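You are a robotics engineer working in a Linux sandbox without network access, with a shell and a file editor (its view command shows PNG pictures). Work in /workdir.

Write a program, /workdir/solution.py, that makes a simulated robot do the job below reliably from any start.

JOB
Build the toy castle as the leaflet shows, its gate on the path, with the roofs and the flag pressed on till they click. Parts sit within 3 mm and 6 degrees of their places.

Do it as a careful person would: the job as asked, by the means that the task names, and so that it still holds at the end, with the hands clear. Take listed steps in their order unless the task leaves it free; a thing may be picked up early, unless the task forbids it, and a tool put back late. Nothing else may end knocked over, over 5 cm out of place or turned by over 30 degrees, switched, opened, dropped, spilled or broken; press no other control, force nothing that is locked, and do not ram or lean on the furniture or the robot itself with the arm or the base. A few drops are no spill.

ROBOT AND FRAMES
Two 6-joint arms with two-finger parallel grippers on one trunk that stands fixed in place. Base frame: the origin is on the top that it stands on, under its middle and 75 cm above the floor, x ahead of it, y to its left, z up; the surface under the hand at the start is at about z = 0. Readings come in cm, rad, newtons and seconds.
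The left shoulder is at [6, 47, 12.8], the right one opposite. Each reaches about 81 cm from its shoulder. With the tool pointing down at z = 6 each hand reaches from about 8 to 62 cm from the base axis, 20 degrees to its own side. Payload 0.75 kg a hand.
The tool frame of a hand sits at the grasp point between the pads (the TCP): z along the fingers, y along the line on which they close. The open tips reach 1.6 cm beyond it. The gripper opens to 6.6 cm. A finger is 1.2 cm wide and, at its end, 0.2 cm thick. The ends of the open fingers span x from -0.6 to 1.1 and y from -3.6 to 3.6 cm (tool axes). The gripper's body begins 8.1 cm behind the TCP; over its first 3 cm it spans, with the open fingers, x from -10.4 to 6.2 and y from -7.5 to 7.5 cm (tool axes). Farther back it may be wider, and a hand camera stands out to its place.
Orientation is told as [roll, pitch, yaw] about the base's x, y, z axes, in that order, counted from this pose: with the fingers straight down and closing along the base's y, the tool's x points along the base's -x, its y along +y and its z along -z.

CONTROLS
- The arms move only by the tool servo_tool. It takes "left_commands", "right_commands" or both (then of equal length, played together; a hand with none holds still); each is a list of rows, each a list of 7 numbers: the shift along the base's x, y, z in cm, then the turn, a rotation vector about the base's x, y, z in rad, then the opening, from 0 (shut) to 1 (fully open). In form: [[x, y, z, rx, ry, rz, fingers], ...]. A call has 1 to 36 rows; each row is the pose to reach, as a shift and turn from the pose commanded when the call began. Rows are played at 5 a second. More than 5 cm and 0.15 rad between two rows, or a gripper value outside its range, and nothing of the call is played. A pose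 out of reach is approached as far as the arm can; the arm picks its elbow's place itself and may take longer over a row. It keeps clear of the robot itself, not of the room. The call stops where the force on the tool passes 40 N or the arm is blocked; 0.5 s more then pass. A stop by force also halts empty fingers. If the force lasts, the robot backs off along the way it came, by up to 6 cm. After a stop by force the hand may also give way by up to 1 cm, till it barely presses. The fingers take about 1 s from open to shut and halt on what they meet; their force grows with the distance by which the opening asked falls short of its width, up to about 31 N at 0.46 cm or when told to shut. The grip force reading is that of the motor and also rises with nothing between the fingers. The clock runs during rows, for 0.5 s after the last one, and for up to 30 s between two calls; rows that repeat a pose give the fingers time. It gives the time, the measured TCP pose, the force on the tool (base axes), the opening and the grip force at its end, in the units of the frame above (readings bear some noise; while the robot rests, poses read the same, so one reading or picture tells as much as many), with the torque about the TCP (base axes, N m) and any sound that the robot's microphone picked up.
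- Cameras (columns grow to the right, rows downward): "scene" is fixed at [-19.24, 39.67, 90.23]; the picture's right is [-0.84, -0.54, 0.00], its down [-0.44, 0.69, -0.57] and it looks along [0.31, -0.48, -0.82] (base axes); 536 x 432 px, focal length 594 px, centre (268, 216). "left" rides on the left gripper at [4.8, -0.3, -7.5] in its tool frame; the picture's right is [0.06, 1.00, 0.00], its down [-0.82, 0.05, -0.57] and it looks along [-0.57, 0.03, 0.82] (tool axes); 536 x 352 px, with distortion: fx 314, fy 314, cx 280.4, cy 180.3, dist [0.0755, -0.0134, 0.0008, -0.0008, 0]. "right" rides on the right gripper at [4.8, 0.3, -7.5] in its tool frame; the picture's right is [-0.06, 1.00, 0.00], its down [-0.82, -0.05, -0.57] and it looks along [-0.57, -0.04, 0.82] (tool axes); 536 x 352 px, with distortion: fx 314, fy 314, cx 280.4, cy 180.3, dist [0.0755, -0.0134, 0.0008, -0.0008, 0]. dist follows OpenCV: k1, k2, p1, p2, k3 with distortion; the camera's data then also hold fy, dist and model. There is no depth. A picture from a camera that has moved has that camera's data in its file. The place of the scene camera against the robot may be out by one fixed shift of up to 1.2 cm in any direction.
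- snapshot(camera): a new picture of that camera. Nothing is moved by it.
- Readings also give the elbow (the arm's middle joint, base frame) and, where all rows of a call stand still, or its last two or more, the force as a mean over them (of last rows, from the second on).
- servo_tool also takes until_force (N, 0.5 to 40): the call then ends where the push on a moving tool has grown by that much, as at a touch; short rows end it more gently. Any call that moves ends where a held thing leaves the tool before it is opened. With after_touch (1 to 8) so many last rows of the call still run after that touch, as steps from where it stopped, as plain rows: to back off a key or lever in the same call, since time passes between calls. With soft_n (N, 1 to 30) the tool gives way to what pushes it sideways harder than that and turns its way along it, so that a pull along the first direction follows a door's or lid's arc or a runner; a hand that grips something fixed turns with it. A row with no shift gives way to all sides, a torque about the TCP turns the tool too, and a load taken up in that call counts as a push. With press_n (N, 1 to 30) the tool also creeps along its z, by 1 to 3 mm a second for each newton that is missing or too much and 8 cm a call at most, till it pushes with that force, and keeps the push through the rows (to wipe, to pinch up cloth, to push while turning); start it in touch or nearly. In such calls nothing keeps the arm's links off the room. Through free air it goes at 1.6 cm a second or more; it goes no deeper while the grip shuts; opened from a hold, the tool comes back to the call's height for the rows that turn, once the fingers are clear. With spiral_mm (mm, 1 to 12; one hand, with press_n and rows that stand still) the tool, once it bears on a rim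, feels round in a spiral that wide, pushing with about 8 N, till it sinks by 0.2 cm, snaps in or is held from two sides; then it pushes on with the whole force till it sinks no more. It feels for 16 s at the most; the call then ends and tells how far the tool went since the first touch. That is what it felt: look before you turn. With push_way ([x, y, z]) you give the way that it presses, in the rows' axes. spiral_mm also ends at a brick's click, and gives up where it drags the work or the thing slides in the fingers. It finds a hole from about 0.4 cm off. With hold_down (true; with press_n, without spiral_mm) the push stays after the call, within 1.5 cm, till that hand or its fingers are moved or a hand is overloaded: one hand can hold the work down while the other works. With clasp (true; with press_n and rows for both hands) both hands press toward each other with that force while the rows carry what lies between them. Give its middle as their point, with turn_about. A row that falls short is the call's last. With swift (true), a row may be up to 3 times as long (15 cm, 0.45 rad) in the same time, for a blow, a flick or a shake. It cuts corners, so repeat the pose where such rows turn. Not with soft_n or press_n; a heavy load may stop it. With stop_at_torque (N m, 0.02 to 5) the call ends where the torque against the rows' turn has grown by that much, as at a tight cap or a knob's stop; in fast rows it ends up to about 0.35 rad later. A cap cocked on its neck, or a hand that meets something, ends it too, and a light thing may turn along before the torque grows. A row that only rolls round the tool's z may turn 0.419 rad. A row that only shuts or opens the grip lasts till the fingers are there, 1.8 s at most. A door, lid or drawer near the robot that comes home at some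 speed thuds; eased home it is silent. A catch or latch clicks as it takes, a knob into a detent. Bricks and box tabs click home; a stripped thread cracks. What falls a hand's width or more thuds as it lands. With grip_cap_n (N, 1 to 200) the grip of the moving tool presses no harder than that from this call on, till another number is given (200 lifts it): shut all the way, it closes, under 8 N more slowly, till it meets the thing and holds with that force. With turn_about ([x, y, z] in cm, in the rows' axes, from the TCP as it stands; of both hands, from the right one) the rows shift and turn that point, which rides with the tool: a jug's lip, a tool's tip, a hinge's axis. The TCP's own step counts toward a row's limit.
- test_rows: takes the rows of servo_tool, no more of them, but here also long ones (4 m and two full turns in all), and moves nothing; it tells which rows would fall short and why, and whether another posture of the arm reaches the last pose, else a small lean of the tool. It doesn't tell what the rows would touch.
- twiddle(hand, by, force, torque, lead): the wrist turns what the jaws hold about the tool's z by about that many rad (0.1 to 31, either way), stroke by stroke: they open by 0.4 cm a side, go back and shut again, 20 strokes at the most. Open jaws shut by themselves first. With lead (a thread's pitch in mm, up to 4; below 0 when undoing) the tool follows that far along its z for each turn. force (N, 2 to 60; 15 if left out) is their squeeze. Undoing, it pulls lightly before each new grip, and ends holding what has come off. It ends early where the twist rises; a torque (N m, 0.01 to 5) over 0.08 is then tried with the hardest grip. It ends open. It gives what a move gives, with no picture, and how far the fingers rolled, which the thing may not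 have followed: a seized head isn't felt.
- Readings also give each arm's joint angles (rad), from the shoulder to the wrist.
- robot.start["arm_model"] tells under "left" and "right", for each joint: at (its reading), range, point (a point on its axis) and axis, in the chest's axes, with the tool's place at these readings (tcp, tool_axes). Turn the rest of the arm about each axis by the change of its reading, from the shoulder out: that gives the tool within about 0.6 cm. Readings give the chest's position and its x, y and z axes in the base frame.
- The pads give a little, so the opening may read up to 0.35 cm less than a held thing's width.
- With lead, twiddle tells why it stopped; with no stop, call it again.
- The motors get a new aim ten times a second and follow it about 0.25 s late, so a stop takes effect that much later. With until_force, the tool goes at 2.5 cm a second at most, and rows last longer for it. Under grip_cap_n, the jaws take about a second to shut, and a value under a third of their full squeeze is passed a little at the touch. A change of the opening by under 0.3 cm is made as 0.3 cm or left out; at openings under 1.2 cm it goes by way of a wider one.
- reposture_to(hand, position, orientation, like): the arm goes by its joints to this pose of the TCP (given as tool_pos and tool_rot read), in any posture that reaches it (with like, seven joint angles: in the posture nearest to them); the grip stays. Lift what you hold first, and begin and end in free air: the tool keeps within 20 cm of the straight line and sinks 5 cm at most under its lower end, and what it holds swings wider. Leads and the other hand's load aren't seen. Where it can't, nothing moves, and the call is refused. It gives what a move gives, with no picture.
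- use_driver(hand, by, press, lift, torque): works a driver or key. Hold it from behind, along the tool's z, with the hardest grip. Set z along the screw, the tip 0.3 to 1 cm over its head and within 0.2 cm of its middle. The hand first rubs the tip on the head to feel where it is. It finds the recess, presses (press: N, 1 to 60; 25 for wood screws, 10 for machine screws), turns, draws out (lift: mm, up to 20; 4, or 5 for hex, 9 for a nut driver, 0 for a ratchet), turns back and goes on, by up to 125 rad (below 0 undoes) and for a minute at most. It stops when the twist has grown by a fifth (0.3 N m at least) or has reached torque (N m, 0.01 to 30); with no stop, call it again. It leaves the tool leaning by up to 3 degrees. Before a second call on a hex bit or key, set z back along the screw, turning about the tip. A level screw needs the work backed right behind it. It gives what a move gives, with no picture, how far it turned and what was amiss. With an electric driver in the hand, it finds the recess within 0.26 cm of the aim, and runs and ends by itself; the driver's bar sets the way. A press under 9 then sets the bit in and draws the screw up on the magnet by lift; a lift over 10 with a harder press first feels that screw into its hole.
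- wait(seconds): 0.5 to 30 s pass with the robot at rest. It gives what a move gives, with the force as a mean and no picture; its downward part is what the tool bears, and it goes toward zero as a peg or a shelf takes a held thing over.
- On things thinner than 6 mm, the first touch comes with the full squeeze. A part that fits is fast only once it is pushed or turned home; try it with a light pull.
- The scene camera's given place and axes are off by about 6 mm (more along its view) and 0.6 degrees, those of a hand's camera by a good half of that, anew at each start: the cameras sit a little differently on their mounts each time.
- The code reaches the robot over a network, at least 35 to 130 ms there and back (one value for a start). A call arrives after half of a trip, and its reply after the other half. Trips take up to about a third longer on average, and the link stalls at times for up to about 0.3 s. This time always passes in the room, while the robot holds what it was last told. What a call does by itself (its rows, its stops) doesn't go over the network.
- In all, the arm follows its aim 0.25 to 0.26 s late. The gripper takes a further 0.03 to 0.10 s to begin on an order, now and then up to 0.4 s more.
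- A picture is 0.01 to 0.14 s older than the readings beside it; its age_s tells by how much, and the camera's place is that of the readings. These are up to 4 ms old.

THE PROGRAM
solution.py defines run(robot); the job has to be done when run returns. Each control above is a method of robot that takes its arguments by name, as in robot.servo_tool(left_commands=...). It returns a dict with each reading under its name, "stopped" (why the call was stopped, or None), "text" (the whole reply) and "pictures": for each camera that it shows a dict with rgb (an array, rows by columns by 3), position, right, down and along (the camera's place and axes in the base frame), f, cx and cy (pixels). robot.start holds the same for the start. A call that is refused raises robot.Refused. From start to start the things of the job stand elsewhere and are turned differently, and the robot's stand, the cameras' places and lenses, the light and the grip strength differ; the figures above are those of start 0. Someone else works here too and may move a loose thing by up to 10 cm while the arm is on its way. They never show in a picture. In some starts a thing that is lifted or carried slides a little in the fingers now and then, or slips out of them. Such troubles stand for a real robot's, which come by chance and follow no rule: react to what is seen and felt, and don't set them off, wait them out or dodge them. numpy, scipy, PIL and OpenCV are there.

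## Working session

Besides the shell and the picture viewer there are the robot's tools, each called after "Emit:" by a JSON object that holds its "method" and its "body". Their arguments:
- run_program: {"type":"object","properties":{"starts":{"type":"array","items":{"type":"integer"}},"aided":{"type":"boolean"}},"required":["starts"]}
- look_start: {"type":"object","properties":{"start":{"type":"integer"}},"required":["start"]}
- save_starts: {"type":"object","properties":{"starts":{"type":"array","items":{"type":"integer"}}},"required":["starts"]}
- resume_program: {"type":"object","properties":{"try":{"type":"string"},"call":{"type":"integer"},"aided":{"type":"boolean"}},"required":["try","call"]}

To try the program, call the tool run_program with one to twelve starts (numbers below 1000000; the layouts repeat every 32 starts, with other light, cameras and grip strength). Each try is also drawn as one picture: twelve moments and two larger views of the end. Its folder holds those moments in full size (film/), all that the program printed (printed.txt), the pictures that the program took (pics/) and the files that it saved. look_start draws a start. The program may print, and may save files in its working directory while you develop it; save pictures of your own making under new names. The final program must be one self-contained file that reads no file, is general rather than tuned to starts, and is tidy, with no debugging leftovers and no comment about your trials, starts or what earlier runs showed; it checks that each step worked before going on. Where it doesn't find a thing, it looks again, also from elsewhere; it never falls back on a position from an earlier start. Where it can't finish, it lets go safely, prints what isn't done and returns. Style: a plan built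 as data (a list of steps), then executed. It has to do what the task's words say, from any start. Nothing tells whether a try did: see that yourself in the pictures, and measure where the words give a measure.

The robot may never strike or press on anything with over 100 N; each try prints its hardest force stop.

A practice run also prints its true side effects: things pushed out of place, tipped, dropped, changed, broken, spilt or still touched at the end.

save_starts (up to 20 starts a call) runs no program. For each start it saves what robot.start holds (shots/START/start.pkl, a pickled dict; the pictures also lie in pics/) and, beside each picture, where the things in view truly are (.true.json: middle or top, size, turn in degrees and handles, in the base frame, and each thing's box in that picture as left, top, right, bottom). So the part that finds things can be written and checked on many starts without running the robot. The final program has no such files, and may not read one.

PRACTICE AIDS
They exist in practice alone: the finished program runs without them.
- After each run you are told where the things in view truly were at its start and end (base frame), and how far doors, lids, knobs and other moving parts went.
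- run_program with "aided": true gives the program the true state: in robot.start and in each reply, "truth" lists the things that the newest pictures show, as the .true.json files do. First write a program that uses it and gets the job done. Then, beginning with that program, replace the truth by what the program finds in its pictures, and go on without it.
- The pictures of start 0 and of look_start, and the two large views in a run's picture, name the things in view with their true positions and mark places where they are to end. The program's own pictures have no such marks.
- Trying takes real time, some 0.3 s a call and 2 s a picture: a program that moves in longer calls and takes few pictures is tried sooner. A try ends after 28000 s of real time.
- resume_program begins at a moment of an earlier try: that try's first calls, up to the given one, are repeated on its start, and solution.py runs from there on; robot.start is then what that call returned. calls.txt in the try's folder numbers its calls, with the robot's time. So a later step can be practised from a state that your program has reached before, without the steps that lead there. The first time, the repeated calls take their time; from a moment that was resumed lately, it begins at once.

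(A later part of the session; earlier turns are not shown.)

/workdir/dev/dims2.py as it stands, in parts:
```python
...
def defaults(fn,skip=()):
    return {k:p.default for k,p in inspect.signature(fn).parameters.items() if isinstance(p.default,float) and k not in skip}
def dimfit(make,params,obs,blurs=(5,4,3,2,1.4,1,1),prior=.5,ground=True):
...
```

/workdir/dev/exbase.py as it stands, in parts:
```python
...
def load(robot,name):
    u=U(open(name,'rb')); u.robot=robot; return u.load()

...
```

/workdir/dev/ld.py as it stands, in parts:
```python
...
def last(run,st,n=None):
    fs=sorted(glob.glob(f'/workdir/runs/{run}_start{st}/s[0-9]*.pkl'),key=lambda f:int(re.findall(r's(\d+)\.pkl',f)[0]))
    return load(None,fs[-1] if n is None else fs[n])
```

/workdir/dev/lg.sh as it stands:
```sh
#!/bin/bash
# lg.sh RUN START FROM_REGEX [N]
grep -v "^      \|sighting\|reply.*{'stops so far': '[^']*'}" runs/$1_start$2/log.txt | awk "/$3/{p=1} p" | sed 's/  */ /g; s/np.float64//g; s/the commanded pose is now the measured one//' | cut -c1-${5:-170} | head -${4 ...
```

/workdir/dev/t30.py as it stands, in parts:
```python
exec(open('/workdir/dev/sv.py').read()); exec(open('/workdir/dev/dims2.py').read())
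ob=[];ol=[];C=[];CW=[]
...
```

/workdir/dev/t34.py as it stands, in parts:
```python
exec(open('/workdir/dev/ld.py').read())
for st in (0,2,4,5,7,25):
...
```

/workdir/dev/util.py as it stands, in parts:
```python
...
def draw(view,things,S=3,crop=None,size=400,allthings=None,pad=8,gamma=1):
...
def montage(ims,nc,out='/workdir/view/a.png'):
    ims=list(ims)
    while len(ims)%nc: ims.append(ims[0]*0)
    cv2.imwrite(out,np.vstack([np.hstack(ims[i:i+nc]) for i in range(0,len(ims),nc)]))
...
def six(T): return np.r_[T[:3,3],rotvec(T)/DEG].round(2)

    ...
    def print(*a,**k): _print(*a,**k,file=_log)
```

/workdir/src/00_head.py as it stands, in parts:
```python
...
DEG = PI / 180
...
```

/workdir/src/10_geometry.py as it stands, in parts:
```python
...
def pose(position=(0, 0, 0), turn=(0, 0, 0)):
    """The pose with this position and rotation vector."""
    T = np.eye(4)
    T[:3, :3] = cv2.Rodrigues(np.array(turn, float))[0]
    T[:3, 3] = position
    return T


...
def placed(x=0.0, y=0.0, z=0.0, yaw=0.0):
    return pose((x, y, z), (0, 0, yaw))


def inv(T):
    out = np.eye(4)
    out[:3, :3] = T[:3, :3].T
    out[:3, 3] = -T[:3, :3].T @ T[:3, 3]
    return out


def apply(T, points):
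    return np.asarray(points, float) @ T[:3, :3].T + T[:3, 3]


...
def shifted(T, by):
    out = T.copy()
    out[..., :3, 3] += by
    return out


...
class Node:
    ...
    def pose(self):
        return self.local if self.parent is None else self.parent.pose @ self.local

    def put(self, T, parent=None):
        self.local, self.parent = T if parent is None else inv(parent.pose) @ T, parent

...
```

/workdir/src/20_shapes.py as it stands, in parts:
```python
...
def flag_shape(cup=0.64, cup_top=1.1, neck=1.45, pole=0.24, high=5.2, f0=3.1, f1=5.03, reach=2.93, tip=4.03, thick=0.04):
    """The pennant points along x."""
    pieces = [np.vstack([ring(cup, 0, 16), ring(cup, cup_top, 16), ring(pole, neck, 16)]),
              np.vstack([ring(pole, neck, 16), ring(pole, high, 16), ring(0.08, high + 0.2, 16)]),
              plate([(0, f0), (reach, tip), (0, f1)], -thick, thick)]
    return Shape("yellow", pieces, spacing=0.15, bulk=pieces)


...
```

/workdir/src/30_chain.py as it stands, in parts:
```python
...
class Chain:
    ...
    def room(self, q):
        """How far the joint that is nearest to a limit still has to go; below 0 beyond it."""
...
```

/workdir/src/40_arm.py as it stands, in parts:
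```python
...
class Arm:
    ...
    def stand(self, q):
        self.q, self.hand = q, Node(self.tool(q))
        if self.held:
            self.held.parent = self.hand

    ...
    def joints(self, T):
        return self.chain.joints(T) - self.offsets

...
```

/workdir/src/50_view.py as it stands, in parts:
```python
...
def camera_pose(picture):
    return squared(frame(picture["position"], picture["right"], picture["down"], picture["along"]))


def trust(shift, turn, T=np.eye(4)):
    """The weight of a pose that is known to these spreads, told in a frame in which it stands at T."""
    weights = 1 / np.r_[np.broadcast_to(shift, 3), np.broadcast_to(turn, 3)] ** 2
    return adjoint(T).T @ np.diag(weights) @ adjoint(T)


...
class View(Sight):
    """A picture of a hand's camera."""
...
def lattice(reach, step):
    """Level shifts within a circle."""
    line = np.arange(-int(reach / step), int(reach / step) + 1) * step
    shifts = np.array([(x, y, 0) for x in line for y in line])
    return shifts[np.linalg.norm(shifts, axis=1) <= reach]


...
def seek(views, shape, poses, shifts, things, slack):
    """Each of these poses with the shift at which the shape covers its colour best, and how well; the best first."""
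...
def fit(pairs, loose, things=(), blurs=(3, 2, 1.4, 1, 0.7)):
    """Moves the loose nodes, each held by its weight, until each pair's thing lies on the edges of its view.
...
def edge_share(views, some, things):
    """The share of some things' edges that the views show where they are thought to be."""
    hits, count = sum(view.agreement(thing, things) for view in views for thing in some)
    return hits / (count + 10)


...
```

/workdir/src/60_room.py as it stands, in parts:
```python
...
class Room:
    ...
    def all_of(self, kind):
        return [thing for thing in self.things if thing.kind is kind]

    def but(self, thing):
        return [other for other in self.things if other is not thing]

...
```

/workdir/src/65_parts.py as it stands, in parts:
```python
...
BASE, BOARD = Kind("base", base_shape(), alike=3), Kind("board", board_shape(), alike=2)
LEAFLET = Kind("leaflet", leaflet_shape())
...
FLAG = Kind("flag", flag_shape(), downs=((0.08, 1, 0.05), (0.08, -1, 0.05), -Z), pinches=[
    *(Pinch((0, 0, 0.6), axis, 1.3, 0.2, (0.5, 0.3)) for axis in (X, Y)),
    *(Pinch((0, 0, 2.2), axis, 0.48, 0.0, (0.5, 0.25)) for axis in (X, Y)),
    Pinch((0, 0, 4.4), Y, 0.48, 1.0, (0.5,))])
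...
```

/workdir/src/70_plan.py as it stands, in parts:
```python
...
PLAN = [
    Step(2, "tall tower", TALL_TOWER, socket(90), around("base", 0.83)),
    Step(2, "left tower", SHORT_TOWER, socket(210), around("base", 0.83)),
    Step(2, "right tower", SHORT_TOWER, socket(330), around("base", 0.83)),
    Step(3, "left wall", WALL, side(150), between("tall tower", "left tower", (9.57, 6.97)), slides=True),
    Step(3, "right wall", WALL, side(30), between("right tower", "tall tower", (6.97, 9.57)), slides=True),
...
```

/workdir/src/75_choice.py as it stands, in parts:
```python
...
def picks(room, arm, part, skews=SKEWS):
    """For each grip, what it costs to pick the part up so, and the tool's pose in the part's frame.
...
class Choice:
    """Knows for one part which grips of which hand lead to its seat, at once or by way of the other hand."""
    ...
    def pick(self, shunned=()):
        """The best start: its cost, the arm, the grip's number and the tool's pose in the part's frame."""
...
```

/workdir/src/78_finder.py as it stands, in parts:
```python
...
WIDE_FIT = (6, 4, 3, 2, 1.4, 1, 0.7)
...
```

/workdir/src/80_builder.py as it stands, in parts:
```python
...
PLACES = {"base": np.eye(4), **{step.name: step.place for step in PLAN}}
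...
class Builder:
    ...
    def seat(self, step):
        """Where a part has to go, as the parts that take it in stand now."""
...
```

```bash
cd /workdir && rm -f view/a.png; python3 dev/grid.py view/a.png 4 0.75 runs/024_start73/im08{0,1,4,5}.jpg runs/024_start84/im06{8,9}.jpg runs/024_start84/im07{0,1}.jpg; cat dev/grid.py; cat src/50_view.py
```

```text
import sys,cv2,numpy as np
out=sys.argv[1]; nc=int(sys.argv[2]); sc=float(sys.argv[3]); fs=sys.argv[4:]
ims=[]
for f in fs:
    im=cv2.imread(f)
    if im.shape[0]==352: im=im[::-1,::-1].copy()
    im=cv2.resize(im,None,fx=sc,fy=sc,interpolation=cv2.INTER_CUBIC if sc>1 else cv2.INTER_AREA)
    if not f.endswith('jpg'): cv2.putText(im,f.split('/')[-1][:-4],(3,14),0,0.5,(0,255,255),1)
    ims.append(im)
h=max(i.shape[0] for i in ims); w=max(i.shape[1] for i in ims)
ims=[cv2.copyMakeBorder(i,0,h-i.shape[0],0,w-i.shape[1],0) for i in ims]
while len(ims)%nc: ims.append(ims[0]*0)
cv2.imwrite(out,np.vstack([np.hstack(ims[i:i+nc]) for i in range(0,len(ims),nc)]))


# ---------------------------------------------------------------- pictures

def camera_pose(picture):
    return squared(frame(picture["position"], picture["right"], picture["down"], picture["along"]))


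def trust(shift, turn, T=np.eye(4)):
    """The weight of a pose that is known to these spreads, told in a frame in which it stands at T."""
    weights = 1 / np.r_[np.broadcast_to(shift, 3), np.broadcast_to(turn, 3)] ** 2
    return adjoint(T).T @ np.diag(weights) @ adjoint(T)


class Thing(Node):
    def __init__(self, kind, local, parent=None):
        super().__init__(local, parent)
        self.kind, self.shape = kind, kind.shape


class Lens:
    """A camera's picture geometry, once the picture is freed of distortion."""

    def __init__(self, picture):
        self.f, self.centre = picture["f"], np.array([picture["cx"], picture["cy"]]) - 0.5
        self.size = np.array(picture["rgb"].shape[1::-1])
        given, plain = (np.array([[self.f, 0, self.centre[0]], [0, fy, self.centre[1]], [0, 0, 1]])
                        for fy in (picture.get("fy", self.f), self.f))
        self.maps = cv2.initUndistortRectifyMap(given, np.array(picture.get("dist", np.zeros(5))), None, plain,
                                                tuple(self.size), cv2.CV_32FC1)
        self.filled = cv2.remap(np.ones(self.size[::-1], np.uint8), *self.maps, cv2.INTER_NEAREST)

    def project(self, points):
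        """Pixels of points that are told in the camera's frame."""
        return points[..., :2] / np.maximum(points[..., 2:], 0.3) * self.f + self.centre

    def indices(self, pixels):
        return tuple(np.clip(pixels[..., k] + 0.5, 0, self.size[k] - 1).astype(np.intp) for k in (0, 1))

    def pick(self, image, pixels):
        u, v = self.indices(pixels)
        return image[v, u]

    def silhouette(self, solids):
        """A mask of these solids, whose poses are told in the camera's frame."""
        mask = np.zeros(self.size[::-1], np.uint8)
        for corners in (apply(T, piece) for solid, T in solids for piece in solid.pieces):
            if corners[:, 2].max() > 0.6:
                corners = clipped(corners, -Z, -0.5) if corners[:, 2].min() < 0.5 else corners
                cv2.fillConvexPoly(mask, cv2.convexHull(np.round(self.project(corners)).astype(np.int32)), 1)
        return mask

    def past_fingers(self, eye, width):
        """A mask of the pixels that the hand's own fingers leave free."""
        fingers = self.silhouette([(solid, inv(eye) @ T) for solid, T in gripper(width)[:2]])
        return cv2.erode(self.filled & ~fingers, np.ones((9, 9), np.uint8), borderValue=0)


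class Sight:
    """What a hand's camera has in view from one pose of the hand."""

    def __init__(self, arm, hand, valid, screens):
        self.arm, self.hand, self.valid, self.screens = arm, hand, valid, screens
        self.lens, self.camera = arm.lens, Node(arm.eye, hand)

    def shows(self, pixels):
        return self.lens.pick(self.valid, pixels) > 0

    def pixels(self, points):
        return self.lens.project(apply(inv(self.camera.pose), points))

    def rays(self, pixels):
        flat = (np.asarray(pixels, float) - self.lens.centre) / self.lens.f
        return unit(np.concatenate([flat, np.ones_like(flat[..., :1])], axis=-1)) @ self.camera.pose[:3, :3].T

    def unhidden(self, points, screens):
        """Tells for points in the room whether the camera sees them past these solids."""
        camera = self.camera.pose
        seen = apply(inv(camera), points)
        free = (seen[:, 2] > 1) & self.shows(self.lens.project(seen))
        for solid, T in self.screens + screens:
            back = inv(T)
            free[free] = ~solid.hides(apply(back, camera[:3, 3]), apply(back, points[free]), 0.0)
        return free

    def coverage(self, points, screens, reach):
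        """For points on the table, how well a part standing there would be seen, from 0 to 1."""
        plain = np.mean([self.unhidden(points + step, screens) for step in (2.5 * X, 2.5 * Y, 6 * Z, -1.8 * (X + Y))], axis=0)
        return plain ** 3 * np.minimum(reach / np.linalg.norm(points - self.camera.pose[:3, 3], axis=1), 1) ** 4

    def visible(self, shape, T, screens=(), pitch=4.0):
        """Which edge points of a shape at this pose are to be seen, about so many pixels apart."""
        eye = apply(inv(T), self.camera.pose[:3, 3])
        toward = unit(eye - shape.points)
        one, other = (toward * shape.one).sum(1), (toward * shape.other).sum(1)
        keep = (np.maximum(one, other) > 0) & (~shape.rounded | (one * other < 0))
        keep &= np.abs((toward * shape.ways).sum(1)) < 0.98
        apart = shape.spacing * self.lens.f / np.linalg.norm(eye - shape.solid.middle)
        keep &= np.arange(len(keep)) % max(1, int(pitch / apart + 0.5)) == 0
        keep[keep] = self.unhidden(apply(T, shape.points[keep]), list(screens))
        keep[keep] = ~shape.solid.hides(eye, shape.points[keep])
        return np.flatnonzero(keep)

    def edges(self, shape, T, which):
        """The points in the camera's frame, their pixels, the edges' outward normals in the picture,
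        and which of them are outline."""
        T = inv(self.camera.pose) @ T
        points = apply(T, shape.points[which])
        ways, one, other = (vectors[which] @ T[:3, :3].T for vectors in (shape.ways, shape.one, shape.other))
        out = cross(points, ways)
        out *= np.where((out * (one + other)).sum(1, keepdims=True) < 0, -1, 1)
        outline = (points * one).sum(1) * (points * other).sum(1) < 0
        return points, self.lens.project(points), unit(out[:, :2]), outline

    def slopes(self, thing, points, normals, nodes):
        """How far a thing's edges move across themselves in the picture when these nodes move."""
        depth = points[:, 2:]
        slope = np.hstack([normals, -(normals * points[:, :2]).sum(1, keepdims=True) / depth]) * self.lens.f / depth
        rows = np.zeros((len(points), len(nodes), 6))
        for sign, end in ((1, thing), (-1, self.camera)):
            for node in end.lineage():
                if node in nodes:
                    T = inv(node.pose) @ self.camera.pose
                    push = sign * slope @ T[:3, :3].T
                    rows[:, nodes.index(node)] += np.hstack([push, cross(apply(T, points), push)])
        return rows.reshape(len(points), -1)


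class View(Sight):
    """A picture of a hand's camera."""

    def __init__(self, picture, arm, screens):
        super().__init__(arm, arm.hand, arm.lens.past_fingers(arm.eye, arm.width), screens)
        self.q, self.tints = arm.q, {}
        self.rgb = cv2.remap(picture["rgb"], *self.lens.maps, cv2.INTER_CUBIC, borderMode=cv2.BORDER_REPLICATE)

    def renew(self):
        """Takes up the arm's latest calibration."""
        self.hand.local, self.camera.local = self.arm.tool(self.q), self.arm.eye

    @cached_property
    def smooth(self):
        return cv2.GaussianBlur(self.rgb.astype(np.float32), (0, 0), 0.6)

    @cached_property
    def grain(self):
        return max(1.5, float(np.median(np.linalg.norm(self.smooth[::4, 2::4] - self.smooth[::4, :-2:4], axis=2))))

    @cached_property
    def bits(self):
        return colour_bits(self.rgb, self.arm.white)

    def tinted(self, *colours):
        """A mask of the pixels that may have one of these colours."""
        return (self.bits & sum(1 << k for k, tint in enumerate(TINTS) if tint[0] in colours) > 0).astype(np.uint8)

    def away_from(self, colour):
        """For each pixel, how many pixels off the nearest one of this colour is."""
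        if colour not in self.tints:
            self.tints[colour] = np.minimum(cv2.distanceTransform(1 - self.tinted(colour), cv2.DIST_L2, 3), 255).astype(np.uint8)
        return self.tints[colour]

    def nearest_edge(self, pixels, normals, outline, colour, blur):
        """How far along each normal the likeliest edge of a thing of this colour lies, and its weight."""
        reach = int(2.5 * blur + 3)
        steps = np.arange(-reach, reach + 1.0)
        across = pixels[:, None] + steps[:, None] * normals[:, None]
        profile = 0
        for aside in (-1.5, 0, 1.5):
            at = (across + aside * (normals[:, None, ::-1] * (1, -1))).astype(np.float32)
            profile = profile + cv2.remap(self.smooth, at, None, cv2.INTER_LINEAR, borderMode=cv2.BORDER_REPLICATE) / 3
        slope = np.linalg.norm(profile[:, 2:] - profile[:, :-2], axis=2)
        before, peak, after = slope[:, :-2], slope[:, 1:-1], slope[:, 2:]
        off = steps[2:-2] + np.clip(0.5 * (before - after) / np.minimum(before - 2 * peak + after, -1e-6), -0.5, 0.5)
        peak = peak * (peak >= before) * (peak > after) * (peak > 1.7 * self.grain) * self.shows(across[:, 2:-2])
        away = self.lens.pick(self.away_from(colour), across)
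        inner, outer = away[:, :-4], away[:, 4:]
        own = np.array([1.0, 0.6, 0.15, 0.03])[np.minimum(np.where(outline[:, None], inner, np.minimum(inner, outer)), 3)]
        merit = np.minimum(peak, 40) ** 0.5 * own * (1 - 0.5 * (outer == 0) * outline[:, None])
        best = (merit * np.exp(-0.3 * (off / blur) ** 2)).argmax(axis=1)[:, None]
        off, peak, own = (np.take_along_axis(values, best, 1)[:, 0] for values in (off, peak, own))
        return off, np.minimum(peak / 24, 1) * own

    def agreement(self, thing, things):
        """In how many cells of the picture the thing's edges are found, and in how many they should be."""
        which = self.visible(thing.shape, thing.pose, solids_of(things, thing), 1.0)
        if len(which) == 0:
            return np.zeros(2)
        _, pixels, normals, outline = self.edges(thing.shape, thing.pose, which)
        off, strength = self.nearest_edge(pixels, normals, outline, thing.shape.colour, 0.8)
        cells, crowd = np.unique(np.round(pixels / 3) @ (1, 1000), return_inverse=True, return_counts=True)[1:]
        return np.array([(np.minimum(4 * strength, 1) * (np.abs(off) < 1.3) / crowd[cells]).sum(), len(crowd)])

    def covered(self, solids):
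        """A mask of the pixels in which these solids of the room lie."""
        back = inv(self.camera.pose)
        return self.lens.silhouette([(solid, back @ T) for solid, T in solids])

    def open_toward(self, point, things):
        """A mask of the pixels in which none of these things can hide what is about this point."""
        eye = self.camera.pose[:3, 3]
        nearer = [thing for thing in things if thing.shape.hides and np.linalg.norm(
            apply(thing.pose, thing.shape.solid.middle) - eye) < np.linalg.norm(point - eye) + 1]
        return self.valid & ~self.covered(self.screens + [(thing.shape.bulk, thing.pose) for thing in nearer])

    def scan(self, shape, T, shifts, free, slack):
        """For a shape shifted from this pose by each of these shifts: how many points of its body have its
        colour and how many are in free pixels; then the same for points just outside that lack it."""
        there, moves = inv(self.camera.pose) @ T, (shifts @ self.camera.pose[:3, :3])[:, None]
        pixel = np.linalg.norm(apply(there, shape.solid.middle)) / self.lens.f
        halo = shape.halo(inv(there)[:3, 3], 1.2 * slack + 2 * pixel)
        body, halo = (self.lens.indices(self.lens.project(apply(there, points) + moves))[::-1]
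                      for points in (shape.body, halo))
        away = self.away_from(shape.colour)
        near = np.clip(1 - away[body] / (1 + 2 * slack / pixel), 0, 1)
        return np.array([near * free[body], free[body]]).sum(2), np.array([(away[halo] > 0) * free[halo], free[halo]]).sum(2)


def lattice(reach, step):
    """Level shifts within a circle."""
    line = np.arange(-int(reach / step), int(reach / step) + 1) * step
    shifts = np.array([(x, y, 0) for x in line for y in line])
    return shifts[np.linalg.norm(shifts, axis=1) <= reach]


def solids_of(things, but=None):
    return [(thing.shape.solid, thing.pose) for thing in things if thing is not but]


def turned_about(T, point, turn):
    """The pose turned by this rotation vector about a point of the room."""
    return shifted(pose(turn=turn) @ shifted(T, -point), point)


def seek(views, shape, poses, shifts, things, slack):
    """Each of these poses with the shift at which the shape covers its colour best, and how well; the best first."""
    point = apply(poses[0], shape.solid.middle)
    masks, found = [view.open_toward(point, things) for view in views], []
    for T in poses:
        counts = np.sum([view.scan(shape, T, shifts, free, slack) for view, free in zip(views, masks)], axis=0)
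        scores = np.prod([good / (seen + 0.05 * seen.max() + 2) for good, seen in counts], axis=0)
        found.append((scores.max(), shifted(T, shifts[scores.argmax()])))
    return sorted(found, key=lambda entry: -entry[0])


def motion(thing, point, nodes):
    """How a point of the room that rides on the thing moves when these nodes move."""
    rows = np.zeros((3, len(nodes), 6))
    for node in thing.lineage():
        if node in nodes:
            rows[:, nodes.index(node)] = adjoint(shifted(node.pose, -point))[:3]
    return rows.reshape(3, -1)


def fit(pairs, loose, things=(), blurs=(3, 2, 1.4, 1, 0.7)):
    """Moves the loose nodes, each held by its weight, until each pair's thing lies on the edges of its view.

    Gives the weight with which the nodes are then known.
    """
    nodes = list(loose)
    began = [inv(node.local) for node in nodes]
    prior = block_diag(*loose.values())
    for stage, blur in enumerate(blurs):
        if stage % 2 == 0:
            seen = [view.visible(thing.shape, thing.pose, solids_of(things, thing)) for view, thing in pairs]
        for _ in range(2):
            weight = prior.copy()
            pull = -prior @ np.concatenate([twist(T @ node.local) for T, node in zip(began, nodes)])
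            for (view, thing), which in zip(pairs, seen):
                if len(which) < 4:
                    continue
                points, pixels, normals, outline = view.edges(thing.shape, thing.pose, which)
                off, strength = view.nearest_edge(pixels, normals, outline, thing.shape.colour, blur)
                rows = view.slopes(thing, points, normals, nodes)
                share = strength / (1 + (off / blur) ** 2) ** 2 / (2 * blur ** 2)
                weight += rows.T @ (rows * share[:, None])
                pull += rows.T @ (share * off)
            for node, step in zip(nodes, np.linalg.solve(weight, pull).reshape(-1, 6)):
                node.local = node.local @ untwist(step)
    return weight


def edge_share(views, some, things):
    """The share of some things' edges that the views show where they are thought to be."""
    hits, count = sum(view.agreement(thing, things) for view in views for thing in some)
    return hits / (count + 10)


def fit_from(starts, views, some, weigh, things, blurs):
    """Fits some things as they stand and from other starts, and keeps the outcome that the views bear out best.

    Each start gives poses for some of the loose nodes; weigh gives the loose nodes with their weights.
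    """
    pairs, began, outcomes = list(itertools.product(views, some)), {node: node.local for node in weigh()}, []
    for start in [{}, *starts]:
        for node, local in began.items():
            node.local = local
        for node, T in start.items():
            node.put(T, node.parent)
        fit(pairs, weigh(), things, blurs)
        score = sum(view.agreement(thing, things) for view, thing in pairs) @ (1.0, -0.6)
        outcomes.append((score + 8 * (not start), [node.local for node in began]))
    for node, local in zip(began, max(outcomes, key=lambda outcome: outcome[0])[1]):
        node.local = local
```

View /workdir/view/a.png

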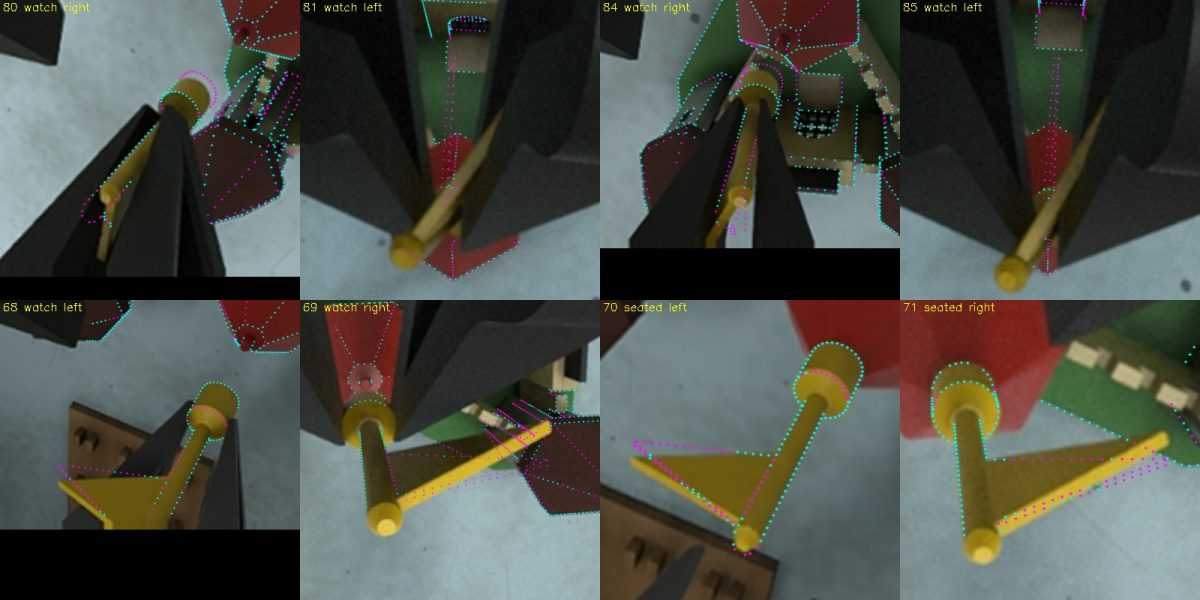

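```bash
cd /workdir && ls runs/024_start84/pics | tail -22 | tr '\n' ' '; cat dev/dims2.py | head -40; cat dev/ld.py dev/lib.py; dev/lg.sh 024 65 "SAVED 10" 14 150
```

```text
797_right.json 797_right.png 798_left.json 798_left.png 801_right.json 801_right.png 804_right.json 804_right.png 826_left.json 826_left.png 827_right.json 827_right.png 857_left.json 857_left.png 858_right.json 858_right.png 862_right.json 862_right.png 864_right.json 864_right.png 867_left.json 867_left.png import inspect
def defaults(fn,skip=()):
    return {k:p.default for k,p in inspect.signature(fn).parameters.items() if isinstance(p.default,float) and k not in skip}
def dimfit(make,params,obs,blurs=(5,4,3,2,1.4,1,1),prior=.5,ground=True):
    # obs: (thing, views, things)
    names=list(params)
    for blur in blurs:
        S=make(**params); D=[]
        for k in names:
            p=dict(params); p[k]+=2e-4; S2=make(**p)
            if len(S2.points)==len(S.points) and np.abs(S2.points-S.points).max()<2e-3: D.append((S2.points-S.points)/2e-4)
            else:
                dd=cKDTree(np.hstack([S2.points,np.abs(S2.ways)])).query(np.hstack([S.points,np.abs(S.ways)]))[1]; e=S2.points[dd]-S.points
                e-=(e*S.ways).sum(1)[:,None]*S.ways; e[np.linalg.norm(e,axis=1)>2e-3]=0; D.append(e/2e-4)
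        N=len(names); H=np.eye(N)/prior**2; b=np.zeros(N); ag=0
        for th,views,things in obs:
            for v in views: v.renew()
            th.local=shifted(th.local,-th.local[2,3]*Z) if ground else th.local
            th.shape=S; loose={th:resting(th,.5,.05,.004),**{v.hand:trust(.1,.003) for v in views}}; nodes=list(loose)
            fit([(v,th) for v in views],loose,things,(blur+1,blur)); A=block_diag(*loose.values()); Bm=np.zeros((N,len(A)))
            for v in views:
                w=v.visible(S,th.pose,solids_of(things,th))
                if len(w)<4: continue
                p,px,n,ol=v.edges(S,th.pose,w); off,st=v.nearest_edge(px,n,ol,S.colour,blur); J=v.slopes(th,p,n,nodes); sh=st/(1+(off/blur)**2)**2/(2*blur**2)
                K=np.array([(J[:,:3]*d[w]).sum(1) for d in D]).T; A=A+J.T@(J*sh[:,None]); Bm+=K.T@(J*sh[:,None]); H+=K.T@(K*sh[:,None]); b+=K.T@(sh*off); ag=ag+v.agreement(th,things)
            H-=Bm@np.linalg.solve(A,Bm.T)
        x=np.linalg.solve(H,b); sd=np.sqrt(np.diag(np.linalg.inv(H)))
        for j,k in enumerate(names): params[k]+=x[j]
        print(blur,(ag[0]/ag[1]).round(3),end='; ')
    print(); print(' '.join(f'{k}={params[k]:.2f}({sd[j]:.2f})' for j,k in enumerate(names))); return params
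exec(open('/workdir/dev/lib.py').read()); exec(open('/workdir/dev/exbase.py').read())
import re
def last(run,st,n=None):
    fs=sorted(glob.glob(f'/workdir/runs/{run}_start{st}/s[0-9]*.pkl'),key=lambda f:int(re.findall(r's(\d+)\.pkl',f)[0]))
    return load(None,fs[-1] if n is None else fs[n])
# dev loader: all of src + helpers
import glob,pickle,sys,time,json,os,copy
for f in sorted(glob.glob('/workdir/src/*.py')): exec(compile(open(f).read(),f,'exec'))
exec(compile(open('/workdir/dev/util.py').read(),'util.py','exec'))
exec(open('/workdir/dev/plot.py').read())
SAVED 10 t 816.9 cpu 63 things 14
Setback: there is no part for the flag, or no grip leads to its place
 stand base 0.8 [ 0. 0.06 0. 0.17 0.24 -0.27]
 stand board 0.77 [ 0.11 -0.01 -0. -0. 0. -0.75]
SAVED 11 t 839.3 cpu 66 things 14
Setback: there is no part for the flag, or no grip leads to its place
 stand base 0.8 [ 0.03 -0.01 0.01 0.18 0.05 -0.18]
 stand board 0.86 [-0.08 0.03 0.19 0.26 0.04 -0.07]
SAVED 12 t 857.0 cpu 68 things 14
Setback: there is no part for the flag, or no grip leads to its place
 stand base 0.82 [-0. 0.03 -0.02 0.03 0.1 0.17]
 stand board 0.83 [ 0.04 -0.01 -0.07 -0.01 -0.03 0.37]
SAVED 13 t 865.7 cpu 70 things 14
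Setback: there is no part for the flag, or no grip leads to its place
```

```bash
cd /workdir && grep "note" runs/024_start65/log.txt | cut -c1-140 | tail -8; cat dev/t35.py; rm -f view/a.png; python3 - <<'E'
import cv2,numpy as np
ims=[]
for f in ['826_left','827_right','857_left','858_right','862_right','864_right']:
    im=cv2.imread(f'/workdir/runs/024_start84/pics/{f}.png')[::-1,::-1].copy()
    hsv=cv2.cvtColor(im,cv2.COLOR_BGR2HSV); m=((hsv[...,0]>20)&(hsv[...,0]<32)&(hsv[...,1]>170)&(hsv[...,2]>60)).astype(np.uint8)
    n,l,st,c=cv2.connectedComponentsWithStats(m); k=1+st[1:,4].argmax(); x,y,w,h=st[k,:4]; r=max(w,h)/2+10; cx,cy=x+w/2,y+h/2; s=200/r
    ims.append(cv2.warpAffine(im,np.array([[s,0,200-cx*s],[0,s,200-cy*s]]),(400,400),flags=cv2.INTER_CUBIC))
cv2.imwrite('/workdir/view/a.png',np.vstack([np.hstack(ims[:3]),np.hstack(ims[3:])]))
E
```

```text
  note [46. 38.] 0.84 lead inf red roof [46.43 37.58 -0.11  0.38  0.13 47.32] views 25
  note [11.  8.] 0.78 lead inf dark roof [10.74  7.57  0.01  0.05  0.34 28.38] views 26
  note [24. 30.] 0.80 lead inf dark roof [23.28 30.42  0.07 -0.11  0.27 16.36] views 26
  note [ 25. -30.] 0.81 lead inf wall [ 24.86 -29.6    0.83  -0.96   0.47 -90.02] views 26
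  note [ 30. -30.] 0.78 lead inf wall [ 29.87 -29.61   0.81  -0.85   0.19 -90.04] views 26
  note [  5. -30.] 0.89 lead inf gate [  7.76 -30.71   0.05   0.9    0.82 140.32] views 26
  note [ 34. -40.] 0.74 lead inf portcullis [ 33.82 -39.95   0.77   0.74  -1.15 -90.18] views 27
  note [ 40. -40.] 0.89 lead inf flag [ 44.61 -40.5    0.4   71.18 -76.18 -77.87] views 27
exec(open('/workdir/dev/lib.py').read()); exec(open('/workdir/dev/exbase.py').read())
class R: pass
def upto(st,n):
    r=R(); r.start=pickle.load(open(f'shots/{st}/start.pkl','rb')); room=Room(r); room.bound(64,-62.5,54)
    from_truth(room,truth_of(st)); src=list(room.things)
    for i,step in enumerate(PLAN):
        G=room.base.pose@step.place; c=[t for t in src if t.kind is (DARK_ROOF if step.kind is RED_ROOF else step.kind)]
        if i==n: return room,c[0],step,G
        if c: src.remove(c[0]); room.things.remove(c[0])
        room.things.append(Thing(step.kind,G))
if __name__=='__main__':
  for spec in sys.argv[1:]:
    st,n=map(int,spec.split('/')); room,th,step,G=upto(st,n); ch=Choice(room,th,step,G)
    print(spec,step.name,'at',six(th.pose),'->',six(G),'base yaw',round(yaw_of(room.base.pose)/DEG))
    for a in room.arms:
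        c,_=picks(room,a,th); print('  ',a.side,'picks',np.isfinite(c).sum(),round(c.min(),1),'puts',np.isfinite(ch.direct[a]).sum(),round(ch.direct[a].min(),1))
    print('   near',[(t.kind.name,t.pose[:2,3].round(0).tolist()) for t in room.things if t is not th and gap(t.pose,th.pose)[0]<(25 if t.kind in (LEAFLET,BOARD) else 12)])
```

View /workdir/view/a.png

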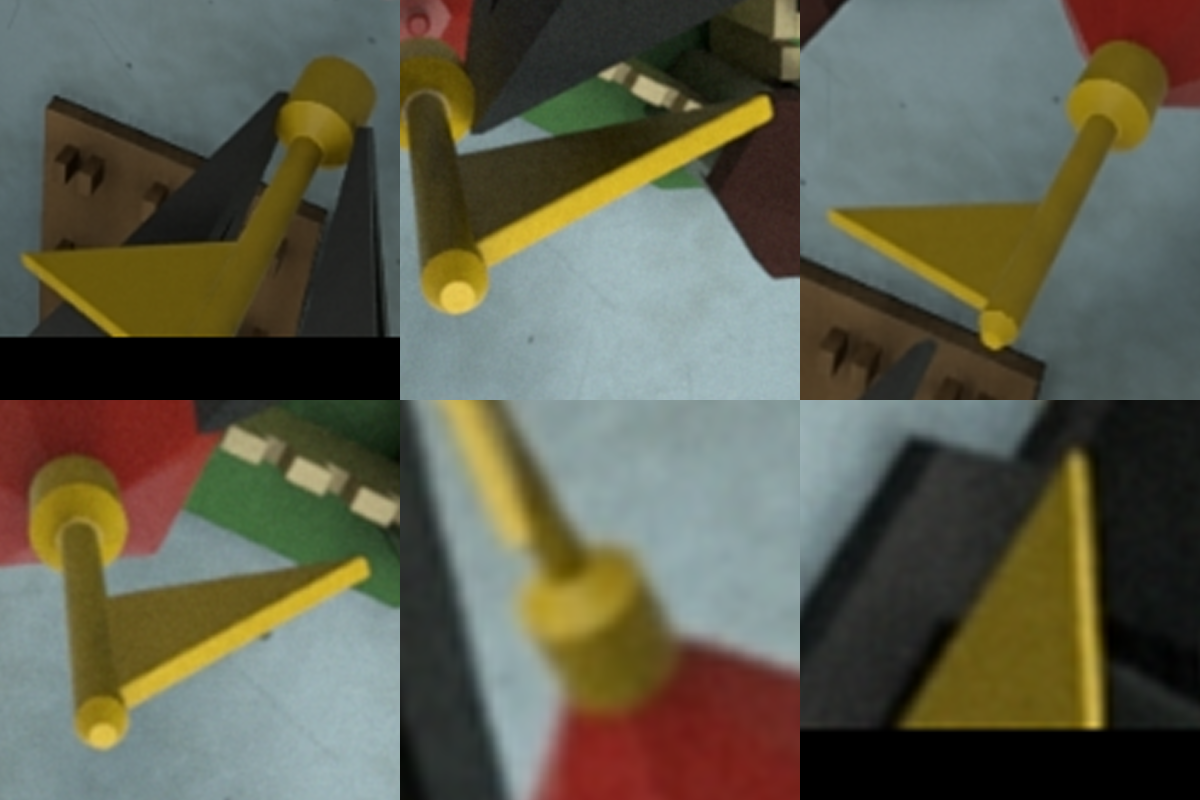

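```bash
cd /workdir && cat runs/024_start84/pics/857_left.json | cut -c1-600; cat >> dev/ld.py <<'E'
def pic_list(run,st): return sorted((os.path.basename(f)[:-4] for f in glob.glob(f'/workdir/runs/{run}_start{st}/pics/*.png') if 'scene' not in f),key=lambda s:int(s.split('_')[0]))
def view_of(run,st,name,room,width=6.6):
    p=f'/workdir/runs/{run}_start{st}/pics/{name}'; pic=json.load(open(p+'.json')); pic=pic.get('camera',pic) if isinstance(pic.get('camera'),dict) else pic
    pic['rgb']=cv2.imread(p+'.png')[:,:,::-1].copy(); arm=[a for a in room.arms if a.side in name][0]
    arm.stand(arm.chain.joints(camera_pose(pic)@inv(arm.mount))); arm.width=width
    return View(pic,arm,[])
E
cat > dev/t37.py <<'E'
exec(open('/workdir/dev/ld.py').read()); exec(open('/workdir/dev/dims2.py').read())
obs=[]; ims=[]
for st in (67,70,73,75,84):
    b=last('024',st); room=b.room; names=pic_list('024',st)[-5:]
    views=[view_of('024',st,n,room,6.6 if i!=1 else 2.6) for i,n in enumerate(names)]
    fl=b.built['flag']; castle=[t for t in b.built.values() if t is not fl]
    fit(list(itertools.product(views,castle)),{v.hand:trust(.3,.01) for v in views},room.things,WIDE_FIT)
    fl.put(fl.pose)
    S=flag_shape(thick=.1); fl.shape=S
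    poses=[fl.pose@placed(yaw=a*DEG) for a in range(-30,31,3)]
    f=seek(views,S,poses,lattice(.3,.1),room.but(fl),.06); fl.put(f[0][1])
    fit([(v,fl) for v in views],{fl:trust(.3,(.05,.05,.3))},room.things,WIDE_FIT)
    print(st,six(inv(room.base.pose@PLACES['flag'])@fl.pose),round(edge_share(views,[fl],room.things),2))
    for v in views: v.renew=lambda:None
    obs.append((fl,views,room.things))
resting=lambda th,*a:trust(.3,(.05,.05,.3))
p=defaults(flag_shape); p['thick']=.1
p=dimfit(flag_shape,p,obs,(2,1.4,1,1,.7,.7),ground=False,prior=.2)
for fl,views,things in obs: print(six(inv(things[0].pose@PLACES['flag'])@fl.pose))
for fl,views,things in obs[3:]: ims+=[draw(v,[fl],6,[fl],300,things,8) for v in views[:4]]
montage(ims,4)
E
rm -f view/a.png; python3 dev/t37.py 2>&1 | tail -20 | cut -c1-250
```

```text
{"position": [28.32, 19.51, 27.43], "right": [-0.8487, -0.4636, 0.2546], "down": [-0.5289, 0.7444, -0.4076], "along": [-0.0006, -0.4805, -0.877], "f": 314.0, "cx": 280.4, "cy": 180.3, "fy": 314.0, "dist": [0.0755, -0.0134, 0.0008, -0.0008, 0], "model": "radial", "age_s": 0.02}
67 [ 0.04 -0.05  0.07  0.09 -0.05  3.54] 0.92
70 [-0.09  0.02 -0.05  0.09 -0.21 -0.29] 0.62
73 [ 0.02  0.1   0.01  0.06 -0.46  8.77] 0.88
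75 [-0.05  0.04  0.03 -0.54 -0.1  -1.8 ] 0.89
84 [-0.09  0.04  0.   -0.36 -0.45 15.12] 0.91
2 0.899; 1.4 0.899; 1 0.895; 1 0.896; 0.7 0.896; 0.7 0.894; 
cup=0.65(0.00) cup_top=1.05(0.01) neck=1.46(0.03) pole=0.24(0.00) high=5.19(0.02) f0=3.13(0.02) f1=5.02(0.02) reach=2.98(0.01) tip=4.07(0.02) thick=0.12(0.00)
[ 0.   -0.05  0.11  0.12 -0.05  4.35]
[-0.09  0.02 -0.01 -0.06 -0.64 -0.73]
[ 0.02  0.05  0.05 -0.03 -0.12  8.89]
[-0.06  0.08  0.1   0.06 -0.35 -1.38]
[-0.11 -0.03  0.02 -0.   -0.24 14.92]
```

View /workdir/view/a.png

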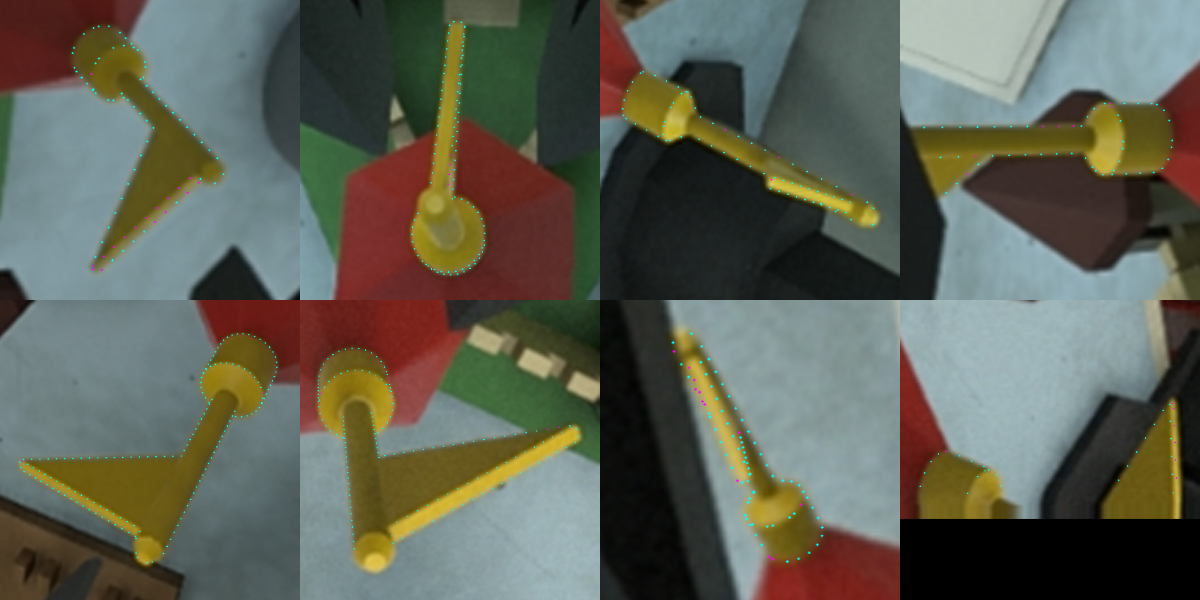

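```bash
cd /workdir && cat > dev/t38.py <<'E'
exec(open('/workdir/dev/ld.py').read())
b=last('024',65,10); room=b.room; fl=room.all_of(FLAG)[0]; step=PLAN[-1]
print(six(fl.pose),apply(fl.pose,fl.shape.solid.corners)[:,2].min(),room.edges,[(t.kind.name,six(t.pose)) for t in room.things if t.kind in(BOARD,LEAFLET,BASE)])
for up in (0,.15,.3):
    fl.local=shifted(fl.local,up*Z); ch=Choice(room,fl,step,b.seat(step))
    for a in room.arms:
        c,_=picks(room,a,fl); print(up,a.side,'picks',np.isfinite(c).sum(),round(c.min(),1),'puts',np.isfinite(ch.direct[a]).sum(),round(ch.direct[a].min(),1))
    print(ch.pick()[0]); fl.local=shifted(fl.local,-up*Z)
E
python3 dev/t38.py | cut -c1-400; for s in 70 73; do echo "== $s"; dev/lg.sh 024 $s "SAVED 0" 400 150 | grep -B7 -A4 "Setback" | head -75; done
```

```text
[ 44.52 -40.48   0.44  71.38 -75.92 -77.62] -0.2586379877520685 (np.float64(73.5), np.float64(-72.5), np.float64(55.0)) [('base', array([ 24.21,  -3.29,  -0.12,  -0.49,   0.32, -85.26])), ('leaflet', array([ 59.83,  -9.47,   0.11,   1.01,   0.82, -88.53])), ('board', array([ 29.52, -33.56,  -0.15,  -0.25,   0.16, -89.71]))]
0 left picks 0 inf puts 30 1.2
0 right picks 0 inf puts 48 0.4
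inf
0.15 left picks 0 inf puts 30 1.2
0.15 right picks 6 1.1 puts 48 0.4
7.910923964900803
0.3 left picks 0 inf puts 30 1.2
0.3 right picks 20 0.9 puts 48 0.4
4.855053594755431
== 70
 gripped 4.59 4.4 [ 0.04 -0.05 0.04 -0.4 0.46 0.61] 32.4
 put 3.8 0.0
 [14] t339 watch [0.43 0.85 0.85] [ 0.08 -0.11 0.02 0.29 -0.78 -2.02]
 blocked at 0.73
 [16] t362 watch [0.83 0.85 0.85] [ 0.01 0.09 -0.04 0.77 0.19 -9.05]
 handover 10.9 [ 0.62 -0. 1.63 -46.59 0. 173.87] [ 38.04 8.36 22.67 -99.06 -47.28 -84.06]
 [18] t371 spot 0.19 0.2 [-1.38 -0.03 0.19 -0.07 -0.05 -0.34]
Setback: the short tower is not where it was
 stand base 0.88 [ 0.19 0.09 -0.06 0.07 -0.03 0.22]
 stand board 0.82 [ 0.02 0.02 -0.03 0.01 -0.11 -0.09]
SAVED 3 t 381.6 cpu 35 things 14
 put 2.4 0.0
 [19] t392 watch [0.64 0.87 0.87] [-1.6 -0.25 0.27 -0.71 0.66 1.01]
 sunk 0.07 False
 [21] t417 seated right tower 0.19 0.15 [-0.13 0.12 -0.06 0.55 0.19 1.44]
 [23] t445 seated right tower 0.25 0.12 [-0.05 0.05 -0.04 -0.25 -0.6 3.47]
Setback: the right tower does not sit right
 stand base 0.88 [ 1.47 -0.8 0.09 -0.25 -0.25 -0.38]
 stand board 0.84 [-0.04 0.04 0.05 -0.01 0.06 0.2 ]
 note [ 34. -16.] 0.86 lead 28 short tower [ 33.22 -16.37 0.53 -0.13 -0.84 147.12] views 3
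SAVED 4 t 462.9 cpu 40 things 14
--
 [46] t698 watch [0.85 0.83 0.87] [ 0.23 -0.19 0.1 -0.44 -0.32 0.07]
 sunk -0.03 False
 [48] t728 seated gate 0.88 0.13 [-0.11 -0.04 0.05 -0.14 -0.02 0.34]
SAVED 8 t 727.7 cpu 50 things 14
===== portcullis pick right 1.5 [ -0.25 0. 7.6 180. 0. 0. ]
 [50] t738 spot 0.51 0.56 [ 0.04 0.03 0.04 0.48 -0.19 -0.11]
 [51] t741 spot 0.37 0.48 [-0.04 0.09 -0.04 0.31 -0.01 -3.27]
Setback: the portcullis is not where it was
 stand base 0.83 [ 0.16 -0.18 -0.01 0.01 -0.01 -0.43]
 stand board 0.88 [ 0.06 -0.05 0.03 0.01 -0.01 0.17]
 note [ 35. -40.] 0.80 lead inf portcullis [ 35.34 -39.74 0.97 -0.28 0.31 -90.99] views 2
SAVED 9 t 750.5 cpu 52 things 14
== 73
 [2] t220 watch [0.89 0.93 0.93] [ 0.02 -0.05 0.03 -0.33 -0.12 -0.18]
 sunk 0.01 False
 [4] t239 seated left tower 0.91 0.11 [ 0.11 0. 0.06 0.18 -0.23 -0.01]
SAVED 1 t 239.1 cpu 38 things 14
===== right tower pick left 0.8 [ 0.18 -0. 7.02 -173.87 0. 46.59]
 [6] t254 spot 0.82 0.67 [ 0.01 -0.05 0.05 -0.07 0.11 -0.36]
 [7] t257 spot 0.78 0.51 [ 0.05 0.04 0.03 0.08 -0.12 0.19]
Setback: the short tower is not where it was
 note [20. 44.] 0.87 lead 20 short tower [ 19.27 43.69 -0.05 0.39 0.09 -81.19] views 2
SAVED 2 t 265.4 cpu 40 things 14
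===== right tower pick left 0.8 [ 0.62 -0. 6.77 -0. -150. -0. ]
 [8] t272 spot 0.86 0.85 [ 0.11 -0.01 0.02 -0.17 -0.44 0.43]
 [9] t275 spot 0.84 0.84 [ 0.03 0.06 0.05 0.14 -0.06 -0.17]
 reply left 280.8 {'left hand out of reach, approached as far as the arm can': "row 1 (row 1: the arm would meet the robot's body; short by 0.6 cm and
Setback: the left arm was stopped: left hand out of reach, approached as far as the arm can
 note [19. 42.] 0.83 lead 31 short tower [ 19.32 43.5 -0.01 0.16 -0.21 -80.9 ] views 3
SAVED 3 t 292.1 cpu 43 things 14
===== right tower pick left 1.9 [ 0.74 -0. 6.59 -0. -135. -0. ]
 [10] t297 spot 0.83 0.84 [-0.04 -0.01 0.03 -0.07 -0.15 0.38]
 [11] t299 spot 0.77 0.81 [-0.02 0.01 0.01 -0.06 0.09 0.14]
 reply left 303.7 {'left hand out of reach, approached as far as the arm can': "row 1 (row 1: the arm would meet the robot's body; short by 0.3 cm and
Setback: the left arm was stopped: left hand out of reach, approached as far as the arm can
 note [20. 43.] 0.85 lead 20 short tower [ 19.28 43.57 -0.03 0.36 0.08 -80.83] views 3
SAVED 4 t 314.3 cpu 46 things 14
===== right tower pick left 2.0 [ 0.22 0.39 6.91 83.33 -144.33 10.97]
 [12] t319 spot 0.87 0.85 [-0.07 0.04 -0.03 -0.05 0.35 0.06]
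--
 sunk -0.05 False
 [16] t366 seated right tower 0.93 0.08 [ 0.04 0.09 -0.05 0.46 -0.54 0.68]
SAVED 5 t 365.7 cpu 49 things 14
===== tall tower pick left 7.2 [ -0.12 -0.5 9.46 -111.36 -132.53 -35.91]
 [18] t379 spot 0.8 0.82 [-0.02 -0.04 -0.02 0.07 -0.04 -0.55]
 [19] t382 spot 0.84 0.84 [-0.05 -0.01 0.06 -0.11 0.23 -0.21]
 gripped 5.24 4.4 [-0.01 -0.11 0.12 0.65 0.05 -0.37] 31.1
Setback: the grip on the tall tower failed
 stand base 0.9 [ 0.2 0.01 -0. 0.01 0. 0.16]
 note [57. 20.] 0.80 lead 25 tall tower [ 56.09 20.46 0.09 -0.11 -0.17 -26.68] views 3
SAVED 6 t 402.4 cpu 54 things 14
===== tall tower pick left 7.6 [ -0.22 -0.06 9.61 -129.8 89.22 5.82]
 [20] t411 spot 0.84 0.82 [-0. 0.11 -0.04 0.43 0.07 0.23]
 [21] t414 spot 0.84 0.82 [-0.01 -0.08 0.07 -0.34 -0.07 -0.09]
 gripped 4.71 4.4 [0.03 0.02 0.02 0.29 0.03 0.11] 33.1
Setback: the grip on the tall tower failed
 stand base 0.74 [-0.06 -0.06 -0. 0. -0. 0.2 ]
 note [56. 18.] 0.80 lead 21 tall tower [ 56.54 20.26 0.15 0.05 -0.09 -37.36] views 3
SAVED 7 t 434.4 cpu 58 things 14
===== tall tower pick left 8.0 [ -0.03 -0.5 9.47 -97.64 -142.2 -34.21]
--
 p -0.5 -0.5 z -1.3 P 19.5 w5.09 [ 8. -13. 20.] [-39. -20. 8.]
 [66] t942 seated red roof 0.72 0.09 [ 0. 0.08 0.01 -0.1 -0.28 1.32]
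SAVED 14 t 942.5 cpu 88 things 14
===== right roof pick left 5.0 [ 0.42 -0.33 1.92 -156.17 53.8 41.86]
 [68] t959 spot 0.66 0.75 [ 0.01 -0.03 0.07 0.04 -0.25 -0.37]
 [69] t962 spot 0.6 0.71 [ 0.04 -0.03 0. -0.19 -0.1 0.58]
 gripped 5.81 5.2 [-0.05 -0.03 0.08 0.58 -0.24 0.21] 33.0
Setback: the grip on the dark roof failed
 stand base 0.81 [-0.06 -0.01 -0.02 0.01 0.02 -0.12]
 stand board 0.85 [ 0.04 0.06 -0. 0. -0. -1.1 ]
 note [ 8. 13.] 0.77 lead inf dark roof [ 7.66 12.85 -0.14 0.73 -0.46 20.39] views 3
SAVED 15 t 987.1 cpu 91 things 14
--
 gripped 1.22 1.3 [ 0.06 -0.02 -0.04 -0.39 -0.17 0.01] 32.7
 handover 5.9 [ 0.77 0. 3.03 0. -150. 0. ] [ 38.31 0.15 21.19 -20.02 -73.47 -146.97]
 [78] t1077 spot 0.61 0.62 [ 0.09 0.16 -0.01 0.32 0.17 0.58]
 [79] t1080 spot 0.62 0.67 [-0.02 -0.04 0.01 2.36 0.27 1.43]
 gripped 0.34 0.48 [-0.04 -0.08 0.01 -0.11 0.1 0.06] 33.1
 put 2.0 0.0
 [80] t1111 watch [0.36 0.81 0.8 ] [ 0.02 -0.07 0.13 1.3 -0.38 -0.21]
Setback: the flag and its place are not seen as expected
 stand base 0.87 [ 0.07 0.09 0.02 -0.01 -0.05 0.01]
 stand board 0.85 [-0.05 -0.01 -0.02 0.03 0.01 0.57]
SAVED 17 t 1122.5 cpu 103 things 14
 put 2.3 0.0
 [82] t1131 watch [0.33 0.82 0.77] [ 0.46 0.04 -0.11 0.66 -5.22 0.22]
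Setback: the flag and its place are not seen as expected
```

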